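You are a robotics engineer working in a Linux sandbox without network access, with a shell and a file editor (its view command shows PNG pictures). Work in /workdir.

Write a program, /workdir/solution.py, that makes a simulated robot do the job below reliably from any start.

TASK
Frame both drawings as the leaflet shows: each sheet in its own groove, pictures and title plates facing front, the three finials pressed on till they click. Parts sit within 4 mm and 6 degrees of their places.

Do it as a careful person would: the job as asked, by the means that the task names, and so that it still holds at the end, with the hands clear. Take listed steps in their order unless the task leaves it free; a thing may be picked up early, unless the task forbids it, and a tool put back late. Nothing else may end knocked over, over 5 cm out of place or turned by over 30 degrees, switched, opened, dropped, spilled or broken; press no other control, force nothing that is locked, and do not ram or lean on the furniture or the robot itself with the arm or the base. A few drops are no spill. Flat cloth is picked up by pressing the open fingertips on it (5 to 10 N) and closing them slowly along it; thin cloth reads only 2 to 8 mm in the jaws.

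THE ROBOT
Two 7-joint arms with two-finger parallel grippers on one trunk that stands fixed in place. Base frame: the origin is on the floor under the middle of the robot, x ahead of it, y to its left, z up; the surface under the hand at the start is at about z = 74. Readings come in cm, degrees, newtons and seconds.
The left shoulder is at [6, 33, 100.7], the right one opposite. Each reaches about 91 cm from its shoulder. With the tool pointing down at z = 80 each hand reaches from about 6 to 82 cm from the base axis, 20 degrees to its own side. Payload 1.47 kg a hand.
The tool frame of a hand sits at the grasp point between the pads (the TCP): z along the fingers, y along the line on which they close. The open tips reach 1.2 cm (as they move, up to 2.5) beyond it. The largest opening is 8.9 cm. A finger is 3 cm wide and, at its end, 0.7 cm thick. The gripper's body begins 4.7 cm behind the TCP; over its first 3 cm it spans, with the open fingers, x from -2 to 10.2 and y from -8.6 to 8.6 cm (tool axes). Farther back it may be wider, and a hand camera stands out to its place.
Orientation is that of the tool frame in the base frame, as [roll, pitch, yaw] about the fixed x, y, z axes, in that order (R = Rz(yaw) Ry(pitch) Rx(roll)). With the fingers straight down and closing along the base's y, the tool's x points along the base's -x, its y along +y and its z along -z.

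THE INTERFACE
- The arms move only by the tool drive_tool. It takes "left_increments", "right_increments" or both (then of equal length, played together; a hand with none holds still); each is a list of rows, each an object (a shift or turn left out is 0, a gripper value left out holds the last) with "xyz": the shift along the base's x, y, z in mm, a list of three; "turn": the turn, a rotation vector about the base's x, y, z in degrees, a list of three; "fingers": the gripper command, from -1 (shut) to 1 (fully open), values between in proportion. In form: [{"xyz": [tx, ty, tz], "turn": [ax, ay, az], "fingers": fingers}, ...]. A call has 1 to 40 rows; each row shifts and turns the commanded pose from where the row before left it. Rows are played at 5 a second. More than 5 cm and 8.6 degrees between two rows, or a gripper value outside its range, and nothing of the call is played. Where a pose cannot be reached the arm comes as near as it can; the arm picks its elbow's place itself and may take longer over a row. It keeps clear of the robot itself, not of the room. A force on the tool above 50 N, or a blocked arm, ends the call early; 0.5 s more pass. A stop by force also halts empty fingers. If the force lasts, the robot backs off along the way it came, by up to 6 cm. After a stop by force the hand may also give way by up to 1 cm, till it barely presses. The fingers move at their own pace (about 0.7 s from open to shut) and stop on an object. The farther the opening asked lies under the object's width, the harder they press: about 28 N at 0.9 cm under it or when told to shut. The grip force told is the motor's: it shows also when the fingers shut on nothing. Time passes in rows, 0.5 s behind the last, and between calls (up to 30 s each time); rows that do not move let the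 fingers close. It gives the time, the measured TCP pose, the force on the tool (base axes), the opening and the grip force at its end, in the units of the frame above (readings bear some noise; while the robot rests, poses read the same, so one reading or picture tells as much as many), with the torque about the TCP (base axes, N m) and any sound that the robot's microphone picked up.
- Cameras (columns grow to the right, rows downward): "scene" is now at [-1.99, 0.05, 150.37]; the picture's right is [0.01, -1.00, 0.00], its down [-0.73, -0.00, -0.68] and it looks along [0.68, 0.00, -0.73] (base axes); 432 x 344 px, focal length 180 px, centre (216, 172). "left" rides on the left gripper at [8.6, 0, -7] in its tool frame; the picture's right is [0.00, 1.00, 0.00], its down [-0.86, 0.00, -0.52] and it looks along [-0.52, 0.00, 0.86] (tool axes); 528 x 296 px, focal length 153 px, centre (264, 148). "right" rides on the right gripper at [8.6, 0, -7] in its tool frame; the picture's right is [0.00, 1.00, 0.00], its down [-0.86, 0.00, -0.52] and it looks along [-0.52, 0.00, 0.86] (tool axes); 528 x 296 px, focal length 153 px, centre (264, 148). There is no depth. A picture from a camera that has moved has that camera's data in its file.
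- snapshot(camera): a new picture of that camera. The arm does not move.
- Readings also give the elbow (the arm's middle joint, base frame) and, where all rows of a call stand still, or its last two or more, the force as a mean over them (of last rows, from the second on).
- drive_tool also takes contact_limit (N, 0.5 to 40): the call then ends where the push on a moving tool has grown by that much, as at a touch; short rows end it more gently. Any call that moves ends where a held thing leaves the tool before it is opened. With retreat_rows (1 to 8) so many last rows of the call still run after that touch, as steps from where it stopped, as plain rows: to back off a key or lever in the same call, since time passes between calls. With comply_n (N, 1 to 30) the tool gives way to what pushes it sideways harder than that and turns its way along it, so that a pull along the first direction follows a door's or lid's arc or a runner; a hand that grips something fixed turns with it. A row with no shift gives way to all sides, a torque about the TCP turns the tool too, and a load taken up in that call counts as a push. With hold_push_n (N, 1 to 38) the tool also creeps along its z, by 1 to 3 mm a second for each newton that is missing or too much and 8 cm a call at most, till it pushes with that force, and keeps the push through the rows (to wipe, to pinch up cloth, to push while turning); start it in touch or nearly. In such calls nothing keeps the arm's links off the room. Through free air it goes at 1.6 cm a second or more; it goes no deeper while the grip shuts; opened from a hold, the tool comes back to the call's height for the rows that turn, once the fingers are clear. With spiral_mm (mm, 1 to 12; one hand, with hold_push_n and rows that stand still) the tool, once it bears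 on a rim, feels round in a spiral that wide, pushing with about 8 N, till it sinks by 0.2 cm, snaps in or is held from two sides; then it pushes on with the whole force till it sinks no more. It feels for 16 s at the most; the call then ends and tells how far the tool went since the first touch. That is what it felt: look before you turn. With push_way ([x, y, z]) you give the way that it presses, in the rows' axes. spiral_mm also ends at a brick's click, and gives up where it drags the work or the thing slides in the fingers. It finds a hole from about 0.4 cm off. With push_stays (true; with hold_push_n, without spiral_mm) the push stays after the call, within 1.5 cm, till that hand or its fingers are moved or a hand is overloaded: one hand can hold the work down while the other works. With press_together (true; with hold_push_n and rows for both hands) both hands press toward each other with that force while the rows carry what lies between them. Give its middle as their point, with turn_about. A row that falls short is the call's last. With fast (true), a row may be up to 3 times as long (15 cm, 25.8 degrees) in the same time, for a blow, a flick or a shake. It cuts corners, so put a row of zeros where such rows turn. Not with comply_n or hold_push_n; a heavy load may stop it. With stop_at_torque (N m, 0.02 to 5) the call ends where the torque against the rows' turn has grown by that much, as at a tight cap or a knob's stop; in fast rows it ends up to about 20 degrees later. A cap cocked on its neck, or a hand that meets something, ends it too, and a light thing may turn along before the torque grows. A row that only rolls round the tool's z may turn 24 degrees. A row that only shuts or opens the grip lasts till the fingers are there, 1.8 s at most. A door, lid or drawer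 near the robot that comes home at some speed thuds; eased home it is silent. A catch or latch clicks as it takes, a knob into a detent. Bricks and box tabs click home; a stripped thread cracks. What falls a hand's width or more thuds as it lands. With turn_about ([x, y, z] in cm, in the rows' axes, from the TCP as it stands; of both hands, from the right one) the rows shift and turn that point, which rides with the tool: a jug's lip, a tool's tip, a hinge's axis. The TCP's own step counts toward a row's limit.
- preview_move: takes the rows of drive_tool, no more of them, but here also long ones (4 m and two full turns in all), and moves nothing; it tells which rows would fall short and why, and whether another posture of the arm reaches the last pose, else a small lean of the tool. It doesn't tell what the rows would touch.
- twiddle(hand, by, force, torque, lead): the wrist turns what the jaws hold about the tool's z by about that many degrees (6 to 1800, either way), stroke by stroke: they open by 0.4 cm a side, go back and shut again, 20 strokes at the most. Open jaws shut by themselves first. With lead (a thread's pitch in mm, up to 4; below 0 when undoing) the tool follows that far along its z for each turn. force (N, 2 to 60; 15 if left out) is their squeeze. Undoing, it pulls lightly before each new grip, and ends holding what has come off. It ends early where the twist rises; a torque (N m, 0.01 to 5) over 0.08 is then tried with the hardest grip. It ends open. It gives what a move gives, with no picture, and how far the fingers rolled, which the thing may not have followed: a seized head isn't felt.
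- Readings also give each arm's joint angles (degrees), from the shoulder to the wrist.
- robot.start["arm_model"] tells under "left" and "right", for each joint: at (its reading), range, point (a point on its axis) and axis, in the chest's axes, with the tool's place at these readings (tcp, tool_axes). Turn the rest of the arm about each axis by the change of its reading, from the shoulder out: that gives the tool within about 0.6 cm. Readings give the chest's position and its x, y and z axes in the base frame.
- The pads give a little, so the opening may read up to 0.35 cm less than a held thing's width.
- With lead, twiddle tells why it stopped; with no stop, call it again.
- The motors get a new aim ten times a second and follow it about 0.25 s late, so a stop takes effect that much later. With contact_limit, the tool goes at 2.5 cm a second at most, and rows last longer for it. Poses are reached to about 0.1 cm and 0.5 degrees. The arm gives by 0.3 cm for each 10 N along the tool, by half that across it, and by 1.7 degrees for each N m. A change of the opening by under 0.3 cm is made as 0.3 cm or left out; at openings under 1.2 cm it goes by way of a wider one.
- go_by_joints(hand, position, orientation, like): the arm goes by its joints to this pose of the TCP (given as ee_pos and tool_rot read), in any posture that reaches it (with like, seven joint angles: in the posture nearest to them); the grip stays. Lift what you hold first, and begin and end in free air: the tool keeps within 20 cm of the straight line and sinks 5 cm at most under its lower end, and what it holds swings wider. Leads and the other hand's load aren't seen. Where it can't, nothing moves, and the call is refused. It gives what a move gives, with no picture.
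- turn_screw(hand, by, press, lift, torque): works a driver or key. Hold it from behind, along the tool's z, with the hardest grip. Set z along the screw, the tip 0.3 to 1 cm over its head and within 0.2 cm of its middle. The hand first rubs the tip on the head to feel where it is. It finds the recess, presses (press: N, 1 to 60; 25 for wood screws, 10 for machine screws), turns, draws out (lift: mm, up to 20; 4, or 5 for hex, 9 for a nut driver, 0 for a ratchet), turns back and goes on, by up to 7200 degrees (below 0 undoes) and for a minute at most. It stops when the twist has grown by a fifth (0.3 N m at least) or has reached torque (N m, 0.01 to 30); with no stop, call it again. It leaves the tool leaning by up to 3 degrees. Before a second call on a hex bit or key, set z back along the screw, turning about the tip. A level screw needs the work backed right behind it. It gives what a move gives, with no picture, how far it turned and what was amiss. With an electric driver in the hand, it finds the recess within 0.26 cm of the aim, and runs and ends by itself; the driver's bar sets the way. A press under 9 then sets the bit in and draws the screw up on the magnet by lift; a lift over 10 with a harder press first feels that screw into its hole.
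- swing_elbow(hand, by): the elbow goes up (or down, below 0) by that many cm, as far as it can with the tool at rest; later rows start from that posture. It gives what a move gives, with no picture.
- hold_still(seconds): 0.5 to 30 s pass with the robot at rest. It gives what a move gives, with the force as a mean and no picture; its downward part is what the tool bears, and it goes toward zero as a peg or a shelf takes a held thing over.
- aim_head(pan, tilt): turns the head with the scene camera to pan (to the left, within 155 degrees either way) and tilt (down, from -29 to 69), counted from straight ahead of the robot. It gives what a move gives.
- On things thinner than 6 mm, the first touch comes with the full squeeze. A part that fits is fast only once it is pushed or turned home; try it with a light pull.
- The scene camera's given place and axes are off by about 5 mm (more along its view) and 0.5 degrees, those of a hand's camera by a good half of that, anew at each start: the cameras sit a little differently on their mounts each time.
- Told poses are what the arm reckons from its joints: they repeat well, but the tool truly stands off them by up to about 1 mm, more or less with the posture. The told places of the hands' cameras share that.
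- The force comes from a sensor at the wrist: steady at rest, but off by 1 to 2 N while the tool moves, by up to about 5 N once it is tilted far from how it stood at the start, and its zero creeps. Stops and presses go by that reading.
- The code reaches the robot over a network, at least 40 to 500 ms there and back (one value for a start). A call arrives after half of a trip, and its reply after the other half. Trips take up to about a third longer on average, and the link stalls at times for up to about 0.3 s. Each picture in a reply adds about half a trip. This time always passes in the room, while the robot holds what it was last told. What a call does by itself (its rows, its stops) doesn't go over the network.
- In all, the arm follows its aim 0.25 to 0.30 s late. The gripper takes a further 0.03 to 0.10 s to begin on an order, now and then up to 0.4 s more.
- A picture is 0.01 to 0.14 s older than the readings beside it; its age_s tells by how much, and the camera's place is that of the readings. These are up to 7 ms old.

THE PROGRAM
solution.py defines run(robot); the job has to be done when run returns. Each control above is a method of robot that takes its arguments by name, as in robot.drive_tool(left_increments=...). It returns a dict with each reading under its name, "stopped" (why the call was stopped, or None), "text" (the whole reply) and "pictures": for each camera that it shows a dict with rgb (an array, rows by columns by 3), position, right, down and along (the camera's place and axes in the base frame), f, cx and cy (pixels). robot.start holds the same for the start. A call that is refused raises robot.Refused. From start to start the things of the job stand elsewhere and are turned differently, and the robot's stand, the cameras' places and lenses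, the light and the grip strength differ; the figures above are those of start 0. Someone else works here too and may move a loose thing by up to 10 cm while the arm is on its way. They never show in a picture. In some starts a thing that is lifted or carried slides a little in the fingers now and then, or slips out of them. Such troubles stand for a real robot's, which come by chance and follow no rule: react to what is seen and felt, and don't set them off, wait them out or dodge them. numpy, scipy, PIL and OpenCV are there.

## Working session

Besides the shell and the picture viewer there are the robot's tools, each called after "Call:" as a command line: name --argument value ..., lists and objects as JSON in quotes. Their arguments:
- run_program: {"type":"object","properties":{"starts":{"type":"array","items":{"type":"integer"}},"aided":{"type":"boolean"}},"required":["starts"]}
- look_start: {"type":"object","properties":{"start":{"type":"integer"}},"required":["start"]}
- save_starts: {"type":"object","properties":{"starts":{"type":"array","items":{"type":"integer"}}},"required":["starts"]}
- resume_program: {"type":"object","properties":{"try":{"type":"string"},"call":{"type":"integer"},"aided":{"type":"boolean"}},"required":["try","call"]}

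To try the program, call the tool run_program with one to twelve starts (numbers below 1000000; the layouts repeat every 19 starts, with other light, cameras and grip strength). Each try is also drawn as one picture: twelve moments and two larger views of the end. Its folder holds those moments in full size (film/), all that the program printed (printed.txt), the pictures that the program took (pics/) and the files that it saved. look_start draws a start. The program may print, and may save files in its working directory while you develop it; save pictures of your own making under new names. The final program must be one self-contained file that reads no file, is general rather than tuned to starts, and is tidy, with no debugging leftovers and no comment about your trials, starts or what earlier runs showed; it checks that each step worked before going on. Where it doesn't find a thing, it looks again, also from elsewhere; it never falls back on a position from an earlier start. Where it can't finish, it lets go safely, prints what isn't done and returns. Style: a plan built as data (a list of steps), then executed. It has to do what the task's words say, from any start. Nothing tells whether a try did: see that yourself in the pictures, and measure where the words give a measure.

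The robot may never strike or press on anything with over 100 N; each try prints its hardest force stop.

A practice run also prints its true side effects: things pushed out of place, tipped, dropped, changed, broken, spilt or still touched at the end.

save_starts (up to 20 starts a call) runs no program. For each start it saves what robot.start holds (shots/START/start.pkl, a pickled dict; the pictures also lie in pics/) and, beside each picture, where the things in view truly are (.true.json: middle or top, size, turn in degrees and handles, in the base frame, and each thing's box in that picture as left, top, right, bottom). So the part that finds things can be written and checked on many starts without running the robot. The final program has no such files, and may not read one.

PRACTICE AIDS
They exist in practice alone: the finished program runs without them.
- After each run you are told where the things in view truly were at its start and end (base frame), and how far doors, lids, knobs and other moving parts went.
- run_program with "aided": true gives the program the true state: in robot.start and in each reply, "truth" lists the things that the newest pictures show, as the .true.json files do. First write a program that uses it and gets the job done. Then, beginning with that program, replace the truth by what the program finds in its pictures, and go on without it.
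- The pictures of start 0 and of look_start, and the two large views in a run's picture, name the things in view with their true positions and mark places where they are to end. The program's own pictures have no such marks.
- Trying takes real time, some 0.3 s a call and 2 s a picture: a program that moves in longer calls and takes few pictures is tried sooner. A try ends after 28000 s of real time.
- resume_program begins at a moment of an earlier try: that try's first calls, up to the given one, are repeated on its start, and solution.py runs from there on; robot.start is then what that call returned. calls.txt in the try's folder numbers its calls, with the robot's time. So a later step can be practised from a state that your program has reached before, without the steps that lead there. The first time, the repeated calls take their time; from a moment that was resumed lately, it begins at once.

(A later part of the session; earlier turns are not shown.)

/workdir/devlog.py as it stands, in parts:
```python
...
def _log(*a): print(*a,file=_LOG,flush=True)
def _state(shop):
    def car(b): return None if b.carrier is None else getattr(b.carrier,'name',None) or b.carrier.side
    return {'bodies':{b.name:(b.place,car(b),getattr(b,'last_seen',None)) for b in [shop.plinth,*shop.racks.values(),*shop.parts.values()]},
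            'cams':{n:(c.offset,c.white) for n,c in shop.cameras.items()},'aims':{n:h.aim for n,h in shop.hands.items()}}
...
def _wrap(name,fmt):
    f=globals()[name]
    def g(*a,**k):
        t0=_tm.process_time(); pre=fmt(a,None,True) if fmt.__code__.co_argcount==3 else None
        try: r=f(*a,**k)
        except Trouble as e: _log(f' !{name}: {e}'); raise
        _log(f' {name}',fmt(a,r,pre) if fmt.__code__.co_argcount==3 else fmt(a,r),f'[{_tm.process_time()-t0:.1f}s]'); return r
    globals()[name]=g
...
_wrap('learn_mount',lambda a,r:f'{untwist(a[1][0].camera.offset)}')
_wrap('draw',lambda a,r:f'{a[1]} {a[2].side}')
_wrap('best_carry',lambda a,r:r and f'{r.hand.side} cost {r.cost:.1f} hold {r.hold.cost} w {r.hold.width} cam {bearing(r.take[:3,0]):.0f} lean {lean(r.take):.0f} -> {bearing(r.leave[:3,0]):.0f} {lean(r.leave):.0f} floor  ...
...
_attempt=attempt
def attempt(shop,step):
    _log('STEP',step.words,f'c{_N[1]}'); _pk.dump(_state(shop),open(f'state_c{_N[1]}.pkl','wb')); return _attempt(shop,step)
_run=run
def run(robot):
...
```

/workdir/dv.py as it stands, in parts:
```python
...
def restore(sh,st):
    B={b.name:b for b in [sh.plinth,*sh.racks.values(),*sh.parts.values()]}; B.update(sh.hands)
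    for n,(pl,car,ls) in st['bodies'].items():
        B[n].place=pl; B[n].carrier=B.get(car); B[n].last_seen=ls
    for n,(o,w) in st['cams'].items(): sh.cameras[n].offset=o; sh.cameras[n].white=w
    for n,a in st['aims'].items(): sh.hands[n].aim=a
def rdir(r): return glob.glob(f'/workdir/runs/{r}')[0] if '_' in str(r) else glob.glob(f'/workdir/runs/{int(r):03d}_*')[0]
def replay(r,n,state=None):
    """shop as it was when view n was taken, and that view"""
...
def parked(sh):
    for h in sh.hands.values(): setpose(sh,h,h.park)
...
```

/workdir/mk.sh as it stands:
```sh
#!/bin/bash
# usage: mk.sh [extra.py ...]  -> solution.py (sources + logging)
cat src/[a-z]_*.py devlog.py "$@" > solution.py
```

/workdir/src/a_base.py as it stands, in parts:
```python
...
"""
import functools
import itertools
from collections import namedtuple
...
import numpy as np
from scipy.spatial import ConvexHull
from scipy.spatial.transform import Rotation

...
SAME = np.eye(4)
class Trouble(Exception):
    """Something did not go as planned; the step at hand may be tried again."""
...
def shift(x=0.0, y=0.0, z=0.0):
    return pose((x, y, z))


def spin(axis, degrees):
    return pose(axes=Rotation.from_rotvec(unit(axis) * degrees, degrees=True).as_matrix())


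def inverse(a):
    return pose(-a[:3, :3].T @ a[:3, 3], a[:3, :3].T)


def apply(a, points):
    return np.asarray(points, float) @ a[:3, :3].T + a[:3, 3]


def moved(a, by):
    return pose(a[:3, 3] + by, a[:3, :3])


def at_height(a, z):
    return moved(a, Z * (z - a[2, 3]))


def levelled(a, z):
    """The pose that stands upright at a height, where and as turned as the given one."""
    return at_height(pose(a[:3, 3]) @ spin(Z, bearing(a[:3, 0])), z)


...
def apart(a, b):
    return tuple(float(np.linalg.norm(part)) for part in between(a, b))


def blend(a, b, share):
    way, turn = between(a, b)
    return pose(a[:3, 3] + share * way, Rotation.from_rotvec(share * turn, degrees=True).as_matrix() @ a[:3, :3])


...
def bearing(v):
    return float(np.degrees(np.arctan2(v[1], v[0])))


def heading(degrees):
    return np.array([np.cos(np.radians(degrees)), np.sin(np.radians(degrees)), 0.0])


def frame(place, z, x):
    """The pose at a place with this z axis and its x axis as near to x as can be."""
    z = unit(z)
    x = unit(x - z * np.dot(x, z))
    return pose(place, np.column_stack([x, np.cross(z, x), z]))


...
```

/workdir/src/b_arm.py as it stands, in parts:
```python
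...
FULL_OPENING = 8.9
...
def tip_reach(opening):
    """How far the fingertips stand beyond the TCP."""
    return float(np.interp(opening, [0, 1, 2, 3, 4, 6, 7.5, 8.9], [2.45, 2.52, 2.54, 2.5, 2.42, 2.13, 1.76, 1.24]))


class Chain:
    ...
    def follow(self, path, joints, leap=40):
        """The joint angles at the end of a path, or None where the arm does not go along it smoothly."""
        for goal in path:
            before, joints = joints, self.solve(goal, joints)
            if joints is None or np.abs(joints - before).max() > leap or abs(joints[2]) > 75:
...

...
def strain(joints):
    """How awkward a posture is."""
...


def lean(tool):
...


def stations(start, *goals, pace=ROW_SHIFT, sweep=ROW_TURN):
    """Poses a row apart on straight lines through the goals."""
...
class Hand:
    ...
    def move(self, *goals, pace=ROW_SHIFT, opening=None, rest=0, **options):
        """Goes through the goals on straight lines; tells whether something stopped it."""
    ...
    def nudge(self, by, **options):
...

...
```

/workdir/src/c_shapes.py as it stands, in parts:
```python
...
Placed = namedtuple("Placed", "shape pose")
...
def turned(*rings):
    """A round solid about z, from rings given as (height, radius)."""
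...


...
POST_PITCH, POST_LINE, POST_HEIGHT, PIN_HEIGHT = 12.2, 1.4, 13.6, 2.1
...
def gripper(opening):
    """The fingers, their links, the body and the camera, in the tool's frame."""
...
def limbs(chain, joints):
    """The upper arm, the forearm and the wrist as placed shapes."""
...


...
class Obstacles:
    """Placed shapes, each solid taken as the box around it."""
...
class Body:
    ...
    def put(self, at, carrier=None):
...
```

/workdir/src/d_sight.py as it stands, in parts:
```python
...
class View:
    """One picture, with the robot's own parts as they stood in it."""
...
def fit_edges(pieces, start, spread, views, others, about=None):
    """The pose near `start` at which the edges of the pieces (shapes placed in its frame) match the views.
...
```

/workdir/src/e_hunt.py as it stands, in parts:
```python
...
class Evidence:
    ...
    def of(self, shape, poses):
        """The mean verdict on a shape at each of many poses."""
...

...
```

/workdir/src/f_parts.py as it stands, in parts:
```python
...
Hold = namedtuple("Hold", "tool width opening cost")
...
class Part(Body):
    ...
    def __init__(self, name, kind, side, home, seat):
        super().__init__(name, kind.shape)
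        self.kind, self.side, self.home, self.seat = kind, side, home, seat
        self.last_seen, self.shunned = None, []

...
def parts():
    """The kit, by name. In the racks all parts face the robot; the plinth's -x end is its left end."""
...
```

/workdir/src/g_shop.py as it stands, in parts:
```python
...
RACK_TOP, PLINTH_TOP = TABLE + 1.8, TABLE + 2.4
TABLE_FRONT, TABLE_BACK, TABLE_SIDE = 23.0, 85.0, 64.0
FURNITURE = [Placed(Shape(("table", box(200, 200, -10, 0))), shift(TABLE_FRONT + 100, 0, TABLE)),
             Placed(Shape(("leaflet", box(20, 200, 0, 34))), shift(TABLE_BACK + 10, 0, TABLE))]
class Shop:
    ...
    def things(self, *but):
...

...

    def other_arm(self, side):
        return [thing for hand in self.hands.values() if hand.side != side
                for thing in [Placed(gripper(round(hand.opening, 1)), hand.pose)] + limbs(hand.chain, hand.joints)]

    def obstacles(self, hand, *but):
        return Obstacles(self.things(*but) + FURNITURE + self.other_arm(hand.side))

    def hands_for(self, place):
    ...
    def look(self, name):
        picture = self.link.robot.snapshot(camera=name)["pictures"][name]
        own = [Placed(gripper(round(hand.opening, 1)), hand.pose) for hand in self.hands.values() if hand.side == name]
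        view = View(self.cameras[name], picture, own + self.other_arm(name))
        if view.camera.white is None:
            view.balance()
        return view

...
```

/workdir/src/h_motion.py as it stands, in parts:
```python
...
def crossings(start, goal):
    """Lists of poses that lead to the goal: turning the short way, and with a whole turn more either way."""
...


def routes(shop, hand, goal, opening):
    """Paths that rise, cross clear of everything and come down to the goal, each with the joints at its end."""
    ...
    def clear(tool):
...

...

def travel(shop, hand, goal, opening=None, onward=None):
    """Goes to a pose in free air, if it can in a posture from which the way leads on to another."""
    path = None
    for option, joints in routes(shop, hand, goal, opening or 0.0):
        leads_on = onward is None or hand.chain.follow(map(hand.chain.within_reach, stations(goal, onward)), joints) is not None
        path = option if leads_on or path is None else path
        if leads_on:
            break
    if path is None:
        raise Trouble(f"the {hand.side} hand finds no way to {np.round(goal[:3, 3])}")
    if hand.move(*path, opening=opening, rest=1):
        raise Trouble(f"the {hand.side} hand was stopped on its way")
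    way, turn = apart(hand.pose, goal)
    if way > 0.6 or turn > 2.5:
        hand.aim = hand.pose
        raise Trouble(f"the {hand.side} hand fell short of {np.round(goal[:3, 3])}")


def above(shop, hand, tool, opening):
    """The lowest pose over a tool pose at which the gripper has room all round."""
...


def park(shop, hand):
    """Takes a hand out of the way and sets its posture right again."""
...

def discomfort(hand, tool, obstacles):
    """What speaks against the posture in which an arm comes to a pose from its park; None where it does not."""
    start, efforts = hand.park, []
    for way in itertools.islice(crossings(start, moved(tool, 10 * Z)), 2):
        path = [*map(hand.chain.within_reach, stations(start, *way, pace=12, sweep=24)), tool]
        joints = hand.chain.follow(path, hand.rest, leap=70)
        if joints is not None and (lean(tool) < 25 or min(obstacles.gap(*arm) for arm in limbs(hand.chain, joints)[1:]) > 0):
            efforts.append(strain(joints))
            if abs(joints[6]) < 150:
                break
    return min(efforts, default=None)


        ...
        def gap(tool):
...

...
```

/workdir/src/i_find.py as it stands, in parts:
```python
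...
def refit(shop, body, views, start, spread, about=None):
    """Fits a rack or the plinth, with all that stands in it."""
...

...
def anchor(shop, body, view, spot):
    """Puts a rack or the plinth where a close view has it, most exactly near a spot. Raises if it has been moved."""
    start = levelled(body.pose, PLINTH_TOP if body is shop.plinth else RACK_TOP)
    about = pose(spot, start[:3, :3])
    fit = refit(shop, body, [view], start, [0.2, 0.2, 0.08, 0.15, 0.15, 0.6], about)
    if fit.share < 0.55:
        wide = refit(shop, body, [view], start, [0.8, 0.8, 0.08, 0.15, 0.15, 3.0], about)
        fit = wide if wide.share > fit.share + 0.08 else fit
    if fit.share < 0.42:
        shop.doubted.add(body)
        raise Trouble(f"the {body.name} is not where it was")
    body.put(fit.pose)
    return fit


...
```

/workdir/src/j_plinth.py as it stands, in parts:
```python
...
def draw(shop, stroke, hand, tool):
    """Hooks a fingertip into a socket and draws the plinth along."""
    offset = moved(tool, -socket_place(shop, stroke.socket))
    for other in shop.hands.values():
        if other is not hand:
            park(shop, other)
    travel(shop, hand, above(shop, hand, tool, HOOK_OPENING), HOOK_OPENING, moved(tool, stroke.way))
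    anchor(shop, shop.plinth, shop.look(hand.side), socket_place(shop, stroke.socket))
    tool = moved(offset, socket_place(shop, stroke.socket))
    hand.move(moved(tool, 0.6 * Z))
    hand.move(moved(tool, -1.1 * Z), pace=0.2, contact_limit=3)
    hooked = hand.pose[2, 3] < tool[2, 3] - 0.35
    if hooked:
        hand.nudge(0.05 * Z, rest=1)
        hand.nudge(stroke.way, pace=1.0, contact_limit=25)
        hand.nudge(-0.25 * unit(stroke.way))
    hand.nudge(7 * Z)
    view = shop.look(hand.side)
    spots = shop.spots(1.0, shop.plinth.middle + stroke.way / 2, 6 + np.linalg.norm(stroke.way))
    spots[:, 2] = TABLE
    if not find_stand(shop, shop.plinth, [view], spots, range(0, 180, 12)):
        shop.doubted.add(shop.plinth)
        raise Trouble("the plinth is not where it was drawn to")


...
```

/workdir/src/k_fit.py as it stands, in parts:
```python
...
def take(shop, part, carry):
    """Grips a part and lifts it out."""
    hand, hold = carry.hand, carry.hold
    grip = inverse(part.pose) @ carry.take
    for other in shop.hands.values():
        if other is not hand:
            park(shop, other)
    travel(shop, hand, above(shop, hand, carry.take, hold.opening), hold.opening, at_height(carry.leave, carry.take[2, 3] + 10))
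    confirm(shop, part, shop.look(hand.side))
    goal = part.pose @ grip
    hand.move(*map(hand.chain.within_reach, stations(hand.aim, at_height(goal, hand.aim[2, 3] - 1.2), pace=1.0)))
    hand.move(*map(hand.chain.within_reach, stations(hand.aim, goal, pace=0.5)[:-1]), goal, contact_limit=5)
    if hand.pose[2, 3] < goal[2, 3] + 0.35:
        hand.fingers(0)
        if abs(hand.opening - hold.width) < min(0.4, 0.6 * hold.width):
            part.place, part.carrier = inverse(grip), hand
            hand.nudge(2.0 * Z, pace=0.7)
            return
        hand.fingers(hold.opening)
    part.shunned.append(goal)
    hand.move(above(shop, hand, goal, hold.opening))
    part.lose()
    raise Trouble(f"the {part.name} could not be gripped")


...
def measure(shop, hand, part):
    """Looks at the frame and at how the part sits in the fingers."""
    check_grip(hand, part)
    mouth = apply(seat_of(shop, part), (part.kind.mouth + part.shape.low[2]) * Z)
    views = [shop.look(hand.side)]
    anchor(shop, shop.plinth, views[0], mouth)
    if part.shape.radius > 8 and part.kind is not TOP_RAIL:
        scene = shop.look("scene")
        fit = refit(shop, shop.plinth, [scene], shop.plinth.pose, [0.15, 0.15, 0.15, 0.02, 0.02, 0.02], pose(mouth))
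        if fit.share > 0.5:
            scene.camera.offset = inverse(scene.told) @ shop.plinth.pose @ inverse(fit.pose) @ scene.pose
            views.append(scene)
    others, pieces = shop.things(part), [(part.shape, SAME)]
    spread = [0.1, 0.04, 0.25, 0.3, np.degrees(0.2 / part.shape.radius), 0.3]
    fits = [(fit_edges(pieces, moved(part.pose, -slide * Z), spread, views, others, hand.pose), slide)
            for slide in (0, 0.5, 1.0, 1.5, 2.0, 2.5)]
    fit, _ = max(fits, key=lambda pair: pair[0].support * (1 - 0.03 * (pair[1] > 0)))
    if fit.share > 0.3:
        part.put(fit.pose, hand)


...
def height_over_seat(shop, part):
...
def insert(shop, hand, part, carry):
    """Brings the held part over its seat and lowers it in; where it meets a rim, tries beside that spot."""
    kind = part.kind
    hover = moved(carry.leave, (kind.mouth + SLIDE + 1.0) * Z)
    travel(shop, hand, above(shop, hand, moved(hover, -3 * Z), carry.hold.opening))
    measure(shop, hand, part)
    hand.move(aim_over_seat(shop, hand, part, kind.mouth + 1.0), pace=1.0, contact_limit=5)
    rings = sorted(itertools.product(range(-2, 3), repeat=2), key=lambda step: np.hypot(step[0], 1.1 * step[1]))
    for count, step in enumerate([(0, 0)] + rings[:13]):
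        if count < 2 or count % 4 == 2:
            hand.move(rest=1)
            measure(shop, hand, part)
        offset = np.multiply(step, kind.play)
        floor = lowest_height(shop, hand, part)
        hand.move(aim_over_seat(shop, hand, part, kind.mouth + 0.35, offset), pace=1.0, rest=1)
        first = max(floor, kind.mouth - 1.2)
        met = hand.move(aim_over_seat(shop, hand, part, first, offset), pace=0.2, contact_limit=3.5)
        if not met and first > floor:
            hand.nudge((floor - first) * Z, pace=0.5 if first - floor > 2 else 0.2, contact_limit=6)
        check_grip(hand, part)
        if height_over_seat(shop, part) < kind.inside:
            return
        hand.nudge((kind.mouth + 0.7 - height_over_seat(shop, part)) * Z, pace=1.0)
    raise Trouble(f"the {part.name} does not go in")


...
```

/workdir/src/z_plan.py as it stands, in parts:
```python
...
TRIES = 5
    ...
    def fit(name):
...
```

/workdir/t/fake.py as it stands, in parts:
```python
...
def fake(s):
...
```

```bash
cd /workdir && mkdir -p old && cp -r src old/src_016 && python3 - <<'E'
import re
def sub(f,a,b,n=1):
    s=open(f).read(); assert a in s,(f,a); open(f,'w').write(s.replace(a,b) if n==0 else s.replace(a,b,n))
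sub('src/a_base.py','from scipy.spatial import ConvexHull\n','from scipy import sparse\nfrom scipy.sparse.csgraph import dijkstra\nfrom scipy.spatial import ConvexHull\n')
sub('src/g_shop.py','''    def other_arm(self, side):
        return [thing for hand in self.hands.values() if hand.side != side
                for thing in [Placed(gripper(round(hand.opening, 1)), hand.pose)] + limbs(hand.chain, hand.joints)]

    def obstacles(self, hand, *but):
        return Obstacles(self.things(*but) + FURNITURE + self.other_arm(hand.side))
''','''    def other_hand(self, hand):
        return next(other for other in self.hands.values() if other is not hand)

    def obstacles(self, hand, *but):
        """What a hand has to keep clear of. The other hand is parked while it moves."""
        other = self.other_hand(hand)
        return Obstacles(self.things(*but) + FURNITURE + [Placed(gripper(FULL_OPENING), other.park)] + limbs(other.chain, other.rest))
''')
sub('src/g_shop.py','''        own = [Placed(gripper(round(hand.opening, 1)), hand.pose) for hand in self.hands.values() if hand.side == name]
        view = View(self.cameras[name], picture, own + self.other_arm(name))
''','''        screens = [Placed(gripper(round(hand.opening, 1)), hand.pose) for hand in self.hands.values()]
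        screens += [arm for hand in self.hands.values() if hand.side != name for arm in limbs(hand.chain, hand.joints)]
        view = View(self.cameras[name], picture, screens)
''')
sub('src/h_motion.py','''def travel(shop, hand, goal, opening=None, onward=None):
    """Goes to a pose in free air, if it can in a posture from which the way leads on to another."""
    path = None
    for option, joints in routes(shop, hand, goal, opening or 0.0):
        leads_on = onward is None or hand.chain.follow(map(hand.chain.within_reach, stations(goal, onward)), joints) is not None
''','''def travel(shop, hand, goal, opening=None, onward=()):
    """Goes to a pose in free air, if it can in a posture from which the way leads on through others."""
    if goal is not hand.park:
        park(shop, shop.other_hand(hand))
    path = None
    for option, joints in routes(shop, hand, goal, opening or 0.0):
        leads_on = hand.chain.follow(map(hand.chain.within_reach, stations(goal, *onward)), joints) is not None
''')
sub('src/h_motion.py','''def discomfort(hand, tool, obstacles):
    """What speaks against the posture in which an arm comes to a pose from its park; None where it does not."""
    start, efforts = hand.park, []
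    for way in itertools.islice(crossings(start, moved(tool, 10 * Z)), 2):
        path = [*map(hand.chain.within_reach, stations(start, *way, pace=12, sweep=24)), tool]
        joints = hand.chain.follow(path, hand.rest, leap=70)
        if joints is not None and (lean(tool) < 25 or min(obstacles.gap(*arm) for arm in limbs(hand.chain, joints)[1:]) > 0):
            efforts.append(strain(joints))
            if abs(joints[6]) < 150:
                break
    return min(efforts, default=None)
''','''def postures(hand, tool, obstacles):
    """The joint angles in which an arm comes to a pose from its park, turning one way round or the other."""
    for way in itertools.islice(crossings(hand.park, moved(tool, 10 * Z)), 2):
        path = [*map(hand.chain.within_reach, stations(hand.park, *way, pace=12, sweep=24)), tool]
        joints = hand.chain.follow(path, hand.rest, leap=70)
        if joints is not None and (lean(tool) < 25 or min(obstacles.gap(*arm) for arm in limbs(hand.chain, joints)[1:]) > 0):
            yield joints


def discomfort(hand, tool, obstacles):
    """What speaks against the posture that a pose needs; None where the arm does not get there."""
    efforts = []
    for joints in postures(hand, tool, obstacles):
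        efforts.append(strain(joints))
        if abs(joints[6]) < 150:
            break
    return min(efforts, default=None)
''')
s=open('src/k_fit.py').read()
s=s.replace('''    for other in shop.hands.values():
        if other is not hand:
            park(shop, other)
''','').replace("hold.opening, at_height(carry.leave, carry.take[2, 3] + 10))","hold.opening, [at_height(carry.leave, carry.take[2, 3] + 10)])")
open('src/k_fit.py','w').write(s)
open('src/j_plinth.py','w').write('''

# ---------------------------------------------------------------------------- sliding things over the table

WORK_DISTANCE = 46.0


class Floor:
    """The room that a body has when it is slid about. A state is the place of its middle and how far it has turned."""

    ORIGIN, FINE, CELL = np.array([0.0, -80.0]), 4, np.array([1.5, 1.5, 10.0])

    def __init__(self, body, others, front):
        self.start, self.middle = body.pose, body.middle[:2]
        free = np.zeros((160 * self.FINE, 100 * self.FINE), np.uint8)
        cv2.rectangle(free, self.cells((front, -TABLE_SIDE)).tolist(), self.cells((TABLE_BACK + 1, TABLE_SIDE)).tolist(), 1, -1)
        for shape, at in others:
            cv2.fillConvexPoly(free, cv2.convexHull(self.cells(apply(at, shape.corners)[:, :2])), 0)
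        self.map = (cv2.distanceTransform(free, cv2.DIST_L2, 5) - cv2.distanceTransform(1 - free, cv2.DIST_L2, 5)) / self.FINE
        outline = apply(body.pose, body.shape.corners)[:, :2] - self.middle
        outline = outline[ConvexHull(outline).vertices] @ (1, 1j)
        self.outline = np.concatenate([np.linspace(a, b, 1 + int(abs(b - a) / 1.5)) for a, b in zip(outline, np.roll(outline, 1))])
        self.units = np.array([1, 1, np.radians(body.shape.radius / 2)])

    def cells(self, points):
        return np.round((points - self.ORIGIN) * self.FINE).astype(np.int32).clip(0, (100 * self.FINE - 1, 160 * self.FINE - 1))

    def room(self, states):
        points = (states[..., :2] @ (1, 1j))[..., None] + np.exp(1j * np.radians(states[..., 2:])) * self.outline
        cells = self.cells(np.stack([points.real, points.imag], axis=-1))
        return self.map[cells[..., 1], cells[..., 0]].min(axis=-1)

    def pose(self, state):
        return shift(*state[:2]) @ spin(Z, state[2]) @ shift(*-self.middle) @ self.start

    def state(self, at):
        change = at @ inverse(self.start)
        return np.r_[apply(change, np.r_[self.middle, 0])[:2], bearing(change[:3, 0])]

    def courses(self, goals):
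        """For each state that can be reached, cheapest first: its cost and the poses on the way to it."""
        home = np.r_[self.middle, 0]
        low = np.r_[((15, -TABLE_SIDE) - self.middle) // self.CELL[:2], -27].astype(int)
        steps = np.moveaxis(np.indices((48, int(2 * TABLE_SIDE / self.CELL[1]) + 2, 55)), 0, -1)
        states = home + (steps + low) * self.CELL
        rooms = np.array([self.room(layer) for layer in states])
        least = min(self.room(home) - 0.5, 0.3)
        tolls = np.where(rooms > least, 1 + 3 * (2 - rooms).clip(0) ** 2, np.inf).ravel()
        nodes = np.arange(rooms.size).reshape(rooms.shape)
        pairs = [(np.delete(nodes, -1, axis).ravel(), np.delete(nodes, 0, axis).ravel()) for axis in range(3)]
        costs = np.concatenate([(tolls[a] + tolls[b]) / 2 * size for (a, b), size in zip(pairs, self.CELL * self.units)])
        graph = sparse.csr_matrix((costs, np.concatenate(pairs, axis=1)), shape=(rooms.size,) * 2)
        totals, before = dijkstra(graph, directed=False, indices=nodes[tuple(-low)], return_predecessors=True)
        goals = [goal + (0, 0, whole) for goal in goals for whole in (-360, 0, 360) if abs(goal[2] + whole) < 270]
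        ends = [nodes[tuple((np.round((goal - home) / self.CELL).astype(int) - low).clip(0, np.array(nodes.shape) - 1))] for goal in goals]
        for node, goal in sorted(zip(ends, goals), key=lambda pair: totals[pair[0]]):
            if np.isfinite(totals[node]):
                chain = [node]
                while before[chain[-1]] >= 0:
                    chain.append(before[chain[-1]])
                yield totals[node], self.straightened(np.vstack([states.reshape(-1, 3)[chain[::-1]], goal]))

    def straightened(self, states):
        rooms, first, poses = self.room(states), 0, [self.start]
        while first < len(states) - 1:
            for last in range(len(states) - 1, first, -1):
                line = np.linspace(states[first], states[last], 2 + int(np.linalg.norm((states[last] - states[first]) * self.units)))
                if self.room(line).mean() > min(rooms[first:last + 1].mean(), 2.0) - 0.3 and (
                        self.room(line).min() > min(rooms[first:last + 1].min(), 1.5) - 0.2):
                    break
            poses += map(self.pose, line[1:])
            first = last
        return poses


def best_shove(shop, body, course, holds):
    """The hand, hold and tool poses by which a body is slid the farthest along a course in comfort."""
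    best = (np.inf, None)
    marks = sorted({*range(0, len(course), 3), len(course) - 1})
    for hand, hold in itertools.product(shop.hands.values(), holds):
        obstacles, tools = shop.obstacles(hand, body), [at @ hold.tool for at in course]
        fingers, cost = gripper(hold.opening), hold.cost + 0.01 * np.dot(apart(tools[0], hand.park), (10, 1))
        if cost > best[0] or min(obstacles.gap(fingers, moved(tools[0], z * Z)) for z in (0.5, 3, 6)) < 0.4:
            continue
        for joints in postures(hand, tools[0], obstacles):
            worst = strain(joints)
            for mark in marks[1:]:
                joints = hand.chain.follow([tools[mark]], joints)
                if joints is None or obstacles.gap(fingers, moved(tools[mark], 0.5 * Z)) < 0.4 or cost + worst > best[0]:
                    break
                worst = max(worst, strain(joints))
                total = cost + worst + (10 + 40 * (1 - mark / marks[-1]) if mark < marks[-1] else 0)
                best = min(best, (total, (hand, hold, course[:mark + 1])), key=lambda pair: pair[0])
    if best[1] is None:
        raise Trouble(f"there is no way to slide the {body.name}")
    return best[1]


def socket_holds():
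    """Ways to pinch the plinth between its front and a socket, with the corner of one fingertip in the socket."""
    result = []
    for socket, tilt, side in itertools.product((0, -1, 1), (30, -30), (1, -1)):
        way = apply(spin(Y, tilt), -Z)
        corner = (socket * POST_PITCH - 0.32 * np.sign(way[0]), -2.08, -0.42)
        tool = frame(corner, way, side * X)
        result.append(Hold(tool @ shift(1.5 * np.sign(tool[2, 0]), 0, -tip_reach(6.2)), 5.05, 6.2, 8 * abs(socket) + 2 * (tool[2, 0] < 0)))
    return result


def shove_plinth(shop, hand, hold, course):
    plinth = shop.plinth
    travel(shop, hand, above(shop, hand, course[0] @ hold.tool, hold.opening), hold.opening, [at @ hold.tool for at in course[::4]])
    anchor(shop, plinth, shop.look(hand.side), apply(course[0] @ hold.tool, 2 * Z))
    error = inverse(course[0]) @ levelled(plinth.pose, PLINTH_TOP)
    tools = [at @ blend(error, SAME, min(i / 6, 1)) @ hold.tool for i, at in enumerate(course)]
    hand.move(moved(tools[0], 1.0 * Z))
    hand.move(tools[0], pace=0.25, contact_limit=3)
    if hand.pose[2, 3] < tools[0][2, 3] + 0.2:
        hand.fingers(0)
        if abs(hand.opening - hold.width) < 0.4:
            with contextlib.suppress(Slipped):
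                hand.move(*tools[1:], contact_limit=25)
            plinth.put(levelled(hand.pose @ inverse(hold.tool), PLINTH_TOP))
        hand.fingers(hold.opening)
    hand.nudge(7 * Z, rest=1)
    anchor(shop, plinth, shop.look(hand.side), plinth.middle)


def bring_plinth(shop):
    """Slides the plinth to where both hands work well, with its front to the robot."""
    middle = np.mean([body.pose[1, 3] for body in shop.racks.values()])
    place = shift(WORK_DISTANCE, middle, PLINTH_TOP) @ spin(Z, -90)
    for _ in range(8):
        shop.plinth.put(levelled(shop.plinth.pose, PLINTH_TOP))
        way, turn = apart(shop.plinth.pose, place)
        if way < 3.5 and turn < 8:
            return
        floor = Floor(shop.plinth, shop.things(shop.plinth), TABLE_FRONT)
        _, course = next(floor.courses([floor.state(moved(place, x * X)) for x in (0, -1.5, -3)]), (None, None))
        if course is None:
            raise Trouble("the plinth is hemmed in")
        shove_plinth(shop, *best_shove(shop, shop.plinth, course, socket_holds()))
    raise Trouble("the plinth does not come to its place")
''')
sub('src/a_base.py','import functools\n','import contextlib\nimport functools\n')
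sub('devlog.py',"_wrap('draw',lambda a,r:f'{a[1]} {a[2].side}')","_wrap('best_shove',lambda a,r:f'{r[0].side} cost {r[1].cost} n {len(r[2])}/{len(a[2])} to {r[2][-1][:3,3]} {bearing(r[2][-1][:3,0]):.0f}')")
E
cat t/fake.py t/j1.py; cat py
```

```text
from dv import *
START=pickle.load(open(sorted(glob.glob('shots/*/start.pkl'))[0],'rb'))
class FakeRobot:
    start=START
    class Refused(Exception): pass
res=pickle.load(open('tmp/cal.pkl','rb'))
def fake(s):
    sh=Shop(FakeRobot()); V={}; sh.link.last=dict(sh.link.last)
    for sd in SIGNS:
        sh.cameras[sd].offset,R,P=res[s,sd]; sh.racks[sd].put(R); sh.plinth.put(P)
        V[sd]=[loadview(f'{rundir(s)}/{sd}{k}.pkl',sh.cameras[sd]) for k in'P2103']; V[sd][0].balance()
    V['scene']=[loadview(f'{rundir(s)}/scene.pkl',sh.cameras['scene'])]; V['scene'][0].balance()
    return sh,V
exec(open('t/h1.py').read().split("if __name__")[0])
for s in map(int,sys.argv[1:]):
    sh,V=fake(s); parked(sh)
    for p in sh.parts.values(): p.put(sh.racks[p.side].pose@p.home,sh.racks[p.side])
    o=[]; t0=time.time()
    for i in range(8):
        at=sh.plinth.pose; pl=at[0,3]+1j*at[1,3]; tn=np.radians(bearing(at[:3,0])); e=work_errors(sh,pl,tn)
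        if np.abs(e).max()<1.2: break
        st,*w=best_stroke(sh); parked(sh); go(sh,w[0],above(sh,w[0],w[1],5.),5.); q=w[0].chain.follow(stations(w[0].aim,w[1],moved(w[1],st.way)),w[0].joints); j=f'{strain(w[0].joints):.0f}/{strain(q):.0f}'; parked(sh)
        L=np.linalg.norm(st.way); u=(st.way[0]+1j*st.way[1])/L
        for k in range(round(L)):
            arm=np.exp(1j*tn)*(st.socket*12.2+1.4j); ch=(arm.conjugate()*u).imag/(13.5**2+abs(arm)**2); pl+=u-1j*ch*arm; tn+=ch
        sh.plinth.put(shift(pl.real,pl.imag,76.4)@spin(Z,np.degrees(tn))); o.append(f'{j}:{w[0].side[0]}{bearing(w[1][:3,0]):.0f} k{st.socket} {L:.0f}@{bearing(st.way):.0f}')
    print(s,o,e.round(1),f'{time.time()-t0:.1f}')
#!/bin/bash
PYTHONPATH=/workdir:$PYTHONPATH OMP_NUM_THREADS=1 OPENBLAS_NUM_THREADS=1 exec python "$@"
```

```bash
cd /workdir && cat > t/j2.py <<'E'
exec(open('t/fake.py').read())
def fakeshove(sh,h,hold,course):
    sh.plinth.put(course[-1]); q=list(postures(h,course[0]@hold.tool,sh.obstacles(h,sh.plinth)))
    f=Floor(sh.plinth,sh.things(sh.plinth),23); r=f.room(np.array([f.state(c) for c in course]))
    o.append(f'{h.side[0]} c{hold.cost} n{len(course)} cam{bearing((course[0]@hold.tool)[:3,0]):.0f} room {r[0]:.1f} {r.min():.1f} -> {course[-1][:2,3].round()} {bearing(course[-1][:3,0]):.0f}')
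shove_plinth=fakeshove
for s in range(19):
    sh,V=fake(s); parked(sh)
    for p in sh.parts.values(): p.put(sh.racks[p.side].pose@p.home,sh.racks[p.side])
    o=[f'{sh.plinth.pose[:2,3].round()} {bearing(sh.plinth.pose[:3,0]):.0f}']; t0=time.time()
    try: bring_plinth(sh)
    except Trouble as e: o.append(str(e))
    print(s,*o,f'{time.time()-t0:.1f}s',sep=' | ')
E
./py t/j2.py
```

```text
Traceback (most recent call last):
  File "/workdir/t/j2.py", line 11, in <module>
    try: bring_plinth(sh)
         ~~~~~~~~~~~~^^^^
  File "all", line 1531, in bring_plinth
  File "all", line 1501, in shove_plinth
  File "all", line 1040, in travel
  File "all", line 254, in move
  File "all", line 239, in drive
  File "all", line 286, in call
AttributeError: 'FakeRobot' object has no attribute 'drive_tool'
```

```bash
cd /workdir && sed -i 's/^shove_plinth=fakeshove/import dv; dv.shove_plinth=fakeshove/' t/j2.py && ./py t/j2.py
```

```text
0 | [64.  3.] -112 | l c2 n20 cam-112 room 2.0 2.0 -> [46.  3.] -90 | 0.6s
1 | [65. -7.] -65 | r c2 n20 cam115 room 2.0 2.0 -> [46. -7.] -90 | 0.7s
2 | [58. -1.] -174 | l c0 n18 cam-174 room 8.0 1.5 -> [46.  3.] -90 | 0.5s
3 | [63. 11.] 164 | l c8 n24 cam164 room 7.8 3.2 -> [46.  9.] -90 | 0.8s
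4 | [63.  3.] -90 | l c2 n18 cam-90 room 3.2 3.2 -> [46.  3.] -90 | 0.5s
5 | [58.  0.] 167 | r c10 n20 cam-13 room 8.3 2.2 -> [46. -3.] -90 | 0.8s
6 | [65.  2.] -149 | l c2 n22 cam-149 room 4.8 2.0 -> [46.  3.] -90 | 0.5s
7 | [57. -3.] -25 | r c2 n16 cam155 room 8.4 3.8 -> [46. -4.] -90 | 0.7s
8 | [ 69. -17.] -3 | r c0 n38 cam-3 room 2.2 1.8 -> [46. -7.] -90 | 0.7s
9 | [61.  1.] -178 | l c0 n21 cam2 room 9.4 2.2 -> [46. -2.] -90 | 0.5s
10 | [66.  4.] 101 | l c10 n32 cam-79 room 3.0 2.9 -> [46.  4.] -90 | 0.9s
11 | [66.  0.] -152 | l c2 n23 cam-152 room 4.2 1.4 -> [46.  3.] -90 | 0.5s
12 | [60.  7.] 3 | r c0 n29 cam3 room 3.5 1.5 -> [46. -3.] -90 | 0.7s
13 | [57.  5.] -8 | r c2 n19 cam172 room 5.1 1.4 -> [46. -2.] -90 | 0.5s
14 | [60. -3.] 9 | r c0 n20 cam9 room 11.5 3.5 -> [46. -2.] -90 | 0.8s
15 | [58. -5.] -16 | r c0 n17 cam164 room 6.8 3.8 -> [46. -1.] -90 | 0.7s
16 | [59. -7.] -145 | l c2 n16 cam-145 room 5.2 3.0 -> [46. -6.] -90 | 0.5s
17 | [67. -5.] 44 | r c10 n29 cam44 room 2.0 2.0 -> [46. -7.] -90 | 0.8s
18 | [61.  2.] -61 | r c2 n17 cam119 room 3.2 3.0 -> [46.  2.] -90 | 0.5s
```

```bash
cd /workdir && cat > t/a1.py <<'E'
from dv import *
import re
run=sys.argv[1]; L=open(rdir(run)+'/log.txt').read().split('\n')
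items=[];last=None
for l in L:
    m=re.search(r'view (\d+) (left|right)',l)
    if m: last=int(m[1])
    m=re.match(r' anchor (plinth|left rack|right rack)',l)
    if m: items.append((last,m[1]))
for n,name in items:
    sh,v=replay(run,n); b=sh.plinth if name=='plinth' else sh.racks[name.split()[0]]
    if name=='plinth':
        t=[t for t in v.truth if 'plinth' in t['name']]
        if not t or n<30: continue
        T=pose(t[0]['centre'][:2]+[76.4])@spin(Z,t[0]['yaw'])
    else: T=shift(62,33 if 'left' in name else -27,75.8)
    h=sh.hands[v.camera.name]; spot=np.r_[h.pose[:2,3],T[2,3]]; o=[]
    start=levelled(b.pose,T[2,3])
    for sp in ([.2,.2,.08,.15,.15,.6],[.2,.2,.02,.05,.05,.6],[.2,.2,.005,.02,.02,.6]):
        f=refit(sh,b,[v],start,sp,pose(spot,start[:3,:3])); e=apply(f.pose@inverse(T),spot)-spot; o.append(f'{e} {f.share:.2f}')
    print(n,name[:6],v.camera.name[0],f'cam{bearing(h.pose[:3,0]):.0f}',*o)
E
./py t/a1.py 16 | awk 'NR<8 || NR>11'
```

```text
27 left r l cam90 [-0.03  0.09  0.13] 0.60 [-0.05  0.08  0.08] 0.57 [-0.06  0.04  0.  ] 0.51
30 plinth l cam85 [0.1  0.04 0.02] 0.83 [0.1  0.04 0.  ] 0.83 [0.1  0.04 0.  ] 0.83
32 plinth l cam85 [0.09 0.02 0.02] 0.75 [0.08 0.02 0.  ] 0.75 [0.07 0.02 0.  ] 0.75
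33 right  r cam-90 [-0.12 -0.09  0.21] 0.60 [-0.18 -0.04  0.09] 0.53 [-0.09  0.03 -0.  ] 0.49
34 plinth r cam-95 [-0.2  -0.04  0.05] 0.82 [-0.2  -0.02  0.  ] 0.81 [-0.2  -0.02  0.  ] 0.81
36 plinth r cam-96 [-0.2  -0.01  0.05] 0.79 [-0.21  0.01  0.  ] 0.78 [-0.21  0.01  0.  ] 0.78
38 plinth r cam-96 [-0.15  0.    0.05] 0.73 [-0.13  0.02  0.01] 0.72 [-0.13  0.02  0.  ] 0.72
46 plinth l cam-95 [ 0.07 -0.2   0.09] 0.72 [ 0.07  0.05 -0.  ] 0.70 [ 0.07  0.05 -0.  ] 0.70
48 plinth l cam-95 [ 0.04 -0.2   0.12] 0.73 [0.06 0.02 0.  ] 0.71 [0.06 0.02 0.  ] 0.71
50 plinth l cam-95 [ 0.04 -0.18  0.12] 0.71 [0.05 0.04 0.  ] 0.69 [0.05 0.04 0.  ] 0.69
55 plinth l cam-95 [ 0.06 -0.1   0.09] 0.81 [ 0.05 -0.11  0.01] 0.78 [ 0.05 -0.11  0.  ] 0.77
57 plinth l cam-95 [ 0.05 -0.1   0.09] 0.85 [ 0.04 -0.1   0.01] 0.82 [ 0.04 -0.1   0.  ] 0.82
59 plinth l cam-95 [ 0.06 -0.12  0.07] 0.84 [ 0.06 -0.12  0.01] 0.82 [ 0.06 -0.12  0.  ] 0.81
61 plinth l cam-95 [ 0.06 -0.14  0.1 ] 0.85 [ 0.06 -0.14  0.01] 0.82 [ 0.06 -0.14  0.  ] 0.81
63 plinth l cam-95 [ 0.07 -0.1   0.12] 0.72 [ 0.06 -0.1   0.02] 0.69 [ 0.05 -0.11  0.  ] 0.68
64 left r l cam-90 [0.04 0.02 0.17] 0.63 [0.   0.06 0.07] 0.58 [0.03 0.05 0.  ] 0.55
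65 plinth l cam-95 [ 0.17 -0.02  0.02] 0.70 [ 0.17 -0.01  0.  ] 0.70 [ 0.17 -0.01  0.  ] 0.70
67 plinth l cam-95 [ 0.15 -0.03 -0.01] 0.72 [ 0.15 -0.04 -0.  ] 0.71 [ 0.15 -0.04 -0.  ] 0.71
69 plinth l cam-96 [ 0.09 -0.01  0.01] 0.64 [ 0.06 -0.03 -0.  ] 0.63 [ 0.06 -0.03 -0.  ] 0.62
70 right  r cam-90 [-0.13 -0.06  0.19] 0.65 [-0.11 -0.03 -0.01] 0.58 [-0.1  -0.03 -0.  ] 0.57
71 plinth r cam-95 [-0.15 -0.11  0.04] 0.71 [-0.15 -0.11  0.  ] 0.70 [-0.15 -0.11  0.  ] 0.70
73 plinth r cam-96 [-0.15 -0.1   0.03] 0.71 [-0.14 -0.09  0.  ] 0.70 [-0.14 -0.1   0.  ] 0.70
75 plinth r cam-95 [-0.14 -0.04  0.1 ] 0.67 [-0.13 -0.03  0.01] 0.66 [-0.12 -0.03  0.  ] 0.65
76 left r l cam90 [-0.05  0.16 -0.07] 0.68 [-0.08  0.17  0.  ] 0.67 [-0.08  0.17  0.  ] 0.65
```

```bash
cd /workdir && cat > ed.py <<'E'
def sub(f,a,b,n=1):
    f=f if '/' in f or f=='devlog.py' or f=='dv.py' else 'src/'+f
    s=open(f).read(); assert a in s,(f,a[:80]); open(f,'w').write(s.replace(a,b) if n==0 else s.replace(a,b,n))
def fn(f,name,new):
    """replace a top-level def/class by name"""
    import re
    f='src/'+f; s=open(f).read()
    m=re.search(r'^(def|class) '+name+r'\b.*?(?=^\S|\Z)',s,re.S|re.M); assert m,(f,name)
    end=m.end()
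    if s[end:end+1]==')': raise Exception('odd')
    open(f,'w').write((s[:m.start()]+(new.strip('\n')+'\n\n\n' if new else '')+s[end:]).rstrip('\n')+'\n')
E
./py - <<'E'
from ed import *
sub('i_find.py','[0.2, 0.2, 0.08, 0.15, 0.15, 0.6]','[0.2, 0.2, 0.015, 0.04, 0.04, 0.6]')
sub('i_find.py','[0.8, 0.8, 0.08, 0.15, 0.15, 3.0]','[0.8, 0.8, 0.015, 0.04, 0.04, 3.0]')
sub('i_find.py','if fit.share < 0.55:\n        wide','if fit.share < 0.52:\n        wide')
sub('i_find.py','if fit.share < 0.42:','if fit.share < 0.38:')
sub('f_parts.py','self.last_seen, self.shunned = None, []','self.last_seen, self.gripped, self.shunned = None, None, []')
sub('k_fit.py','part.place, part.carrier = inverse(grip), hand','part.place, part.gripped, part.carrier = inverse(grip), inverse(grip), hand')
sub('k_fit.py','''    spread = [0.1, 0.04, 0.25, 0.3, np.degrees(0.2 / part.shape.radius), 0.3]
    fits = [(fit_edges(pieces, moved(part.pose, -slide * Z), spread, views, others, hand.pose), slide)
            for slide in (0, 0.5, 1.0, 1.5, 2.0, 2.5)]
''','''    spread = [0.07, 0.02, 0.15, 0.1, np.degrees(0.06 / part.shape.radius), 0.15]
    fits = [(fit_edges(pieces, moved(hand.pose @ part.gripped, -slide * Z), spread, views, others, hand.pose), slide)
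            for slide in np.arange(0, 3, 0.4)]
''')
sub('k_fit.py','''    rings = sorted(itertools.product(range(-2, 3), repeat=2), key=lambda step: np.hypot(step[0], 1.1 * step[1]))
    for count, step in enumerate([(0, 0)] + rings[:13]):
        if count < 2 or count % 4 == 2:
            hand.move(rest=1)
            measure(shop, hand, part)
        offset = np.multiply(step, kind.play)
''','''    for count in range(24):
        if count % 6 == 0:
            hand.move(rest=1)
            measure(shop, hand, part)
        offset = 0.6 * np.sqrt(count) * heading(137.5 * count)[:2] * kind.play
''')
sub('k_fit.py','''hand.nudge((kind.mouth + 0.7 - height_over_seat(shop, part)) * Z, pace=1.0)''','''hand.nudge((kind.mouth + 0.5 - height_over_seat(shop, part)) * Z, pace=1.0)''')
sub('devlog.py',"getattr(b,'last_seen',None)) for","getattr(b,'last_seen',None),getattr(b,'gripped',None)) for")
sub('dv.py',"for n,(pl,car,ls) in st['bodies'].items():\n        B[n].place=pl;","for n,(pl,car,ls,*gr) in st['bodies'].items():\n        B[n].gripped=gr[0] if gr else None; B[n].place=pl;")
sub('devlog.py','''    _log('STEP',step.words,f'c{_N[1]}'); _pk.dump(_state(shop),open(f'state_c{_N[1]}.pkl','wb')); return _attempt(shop,step)
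''','''    _S[0]=shop
    if _FROM:
        if step.words!=_FROM[0]: return True
        st=_pk.loads(_FROM.pop()); _FROM.clear()
        B={b.name:b for b in [shop.plinth,*shop.racks.values(),*shop.parts.values()]}; B.update(shop.hands)
        for n,(pl,car,ls,gr) in st['bodies'].items(): B[n].place,B[n].carrier,B[n].last_seen,B[n].gripped=pl,B.get(car),ls,gr
        for n,(o,w) in st['cams'].items(): shop.cameras[n].offset,shop.cameras[n].white=o,w
        for n,a in st['aims'].items(): shop.hands[n].aim=a
    _log('STEP',step.words,f'c{_N[1]}'); _pk.dump(_state(shop),open(f'state_c{_N[1]}.pkl','wb'))
    ok=_attempt(shop,step); _log('DONE' if ok else 'FAILED',step.words)
    return ok or (_SKIP and 'post' not in step.words and 'kit' not in step.words and 'plinth' not in step.words)
_FROM=[]; _SKIP=False
_regain=regain
def regain(shop):
    _log(' REGAIN'); _regain(shop)
_wrap('insert',lambda a,r:f'{a[2].name} height {height_over_seat(a[0],a[2]):.2f}')
''')
open('res.py','w').write('''# usage: res.py RUN "step words" -> writes tmp/extra.py, prints the call number
import sys,glob,re,pickle
d=glob.glob(f'/workdir/runs/{sys.argv[1]}*')[0]
m=re.search(r'STEP ('+sys.argv[2]+r'[^\\n]*) c(\\d+)',open(d+'/log.txt').read())
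open('/workdir/tmp/extra.py','w').write(f'_FROM[:]=[{m[1]!r},{open(f"{d}/state_c{m[2]}.pkl","rb").read()!r}]; _N[1]={m[2]}\\n')
print(d.split('/')[-1],m[1],'call',m[2])
''')
open('tmp/skip.py','w').write('_SKIP=True; TRIES=2\n')
E
./mk.sh tmp/skip.py && ./py -c "import dv"
```

```text
(no output)
```

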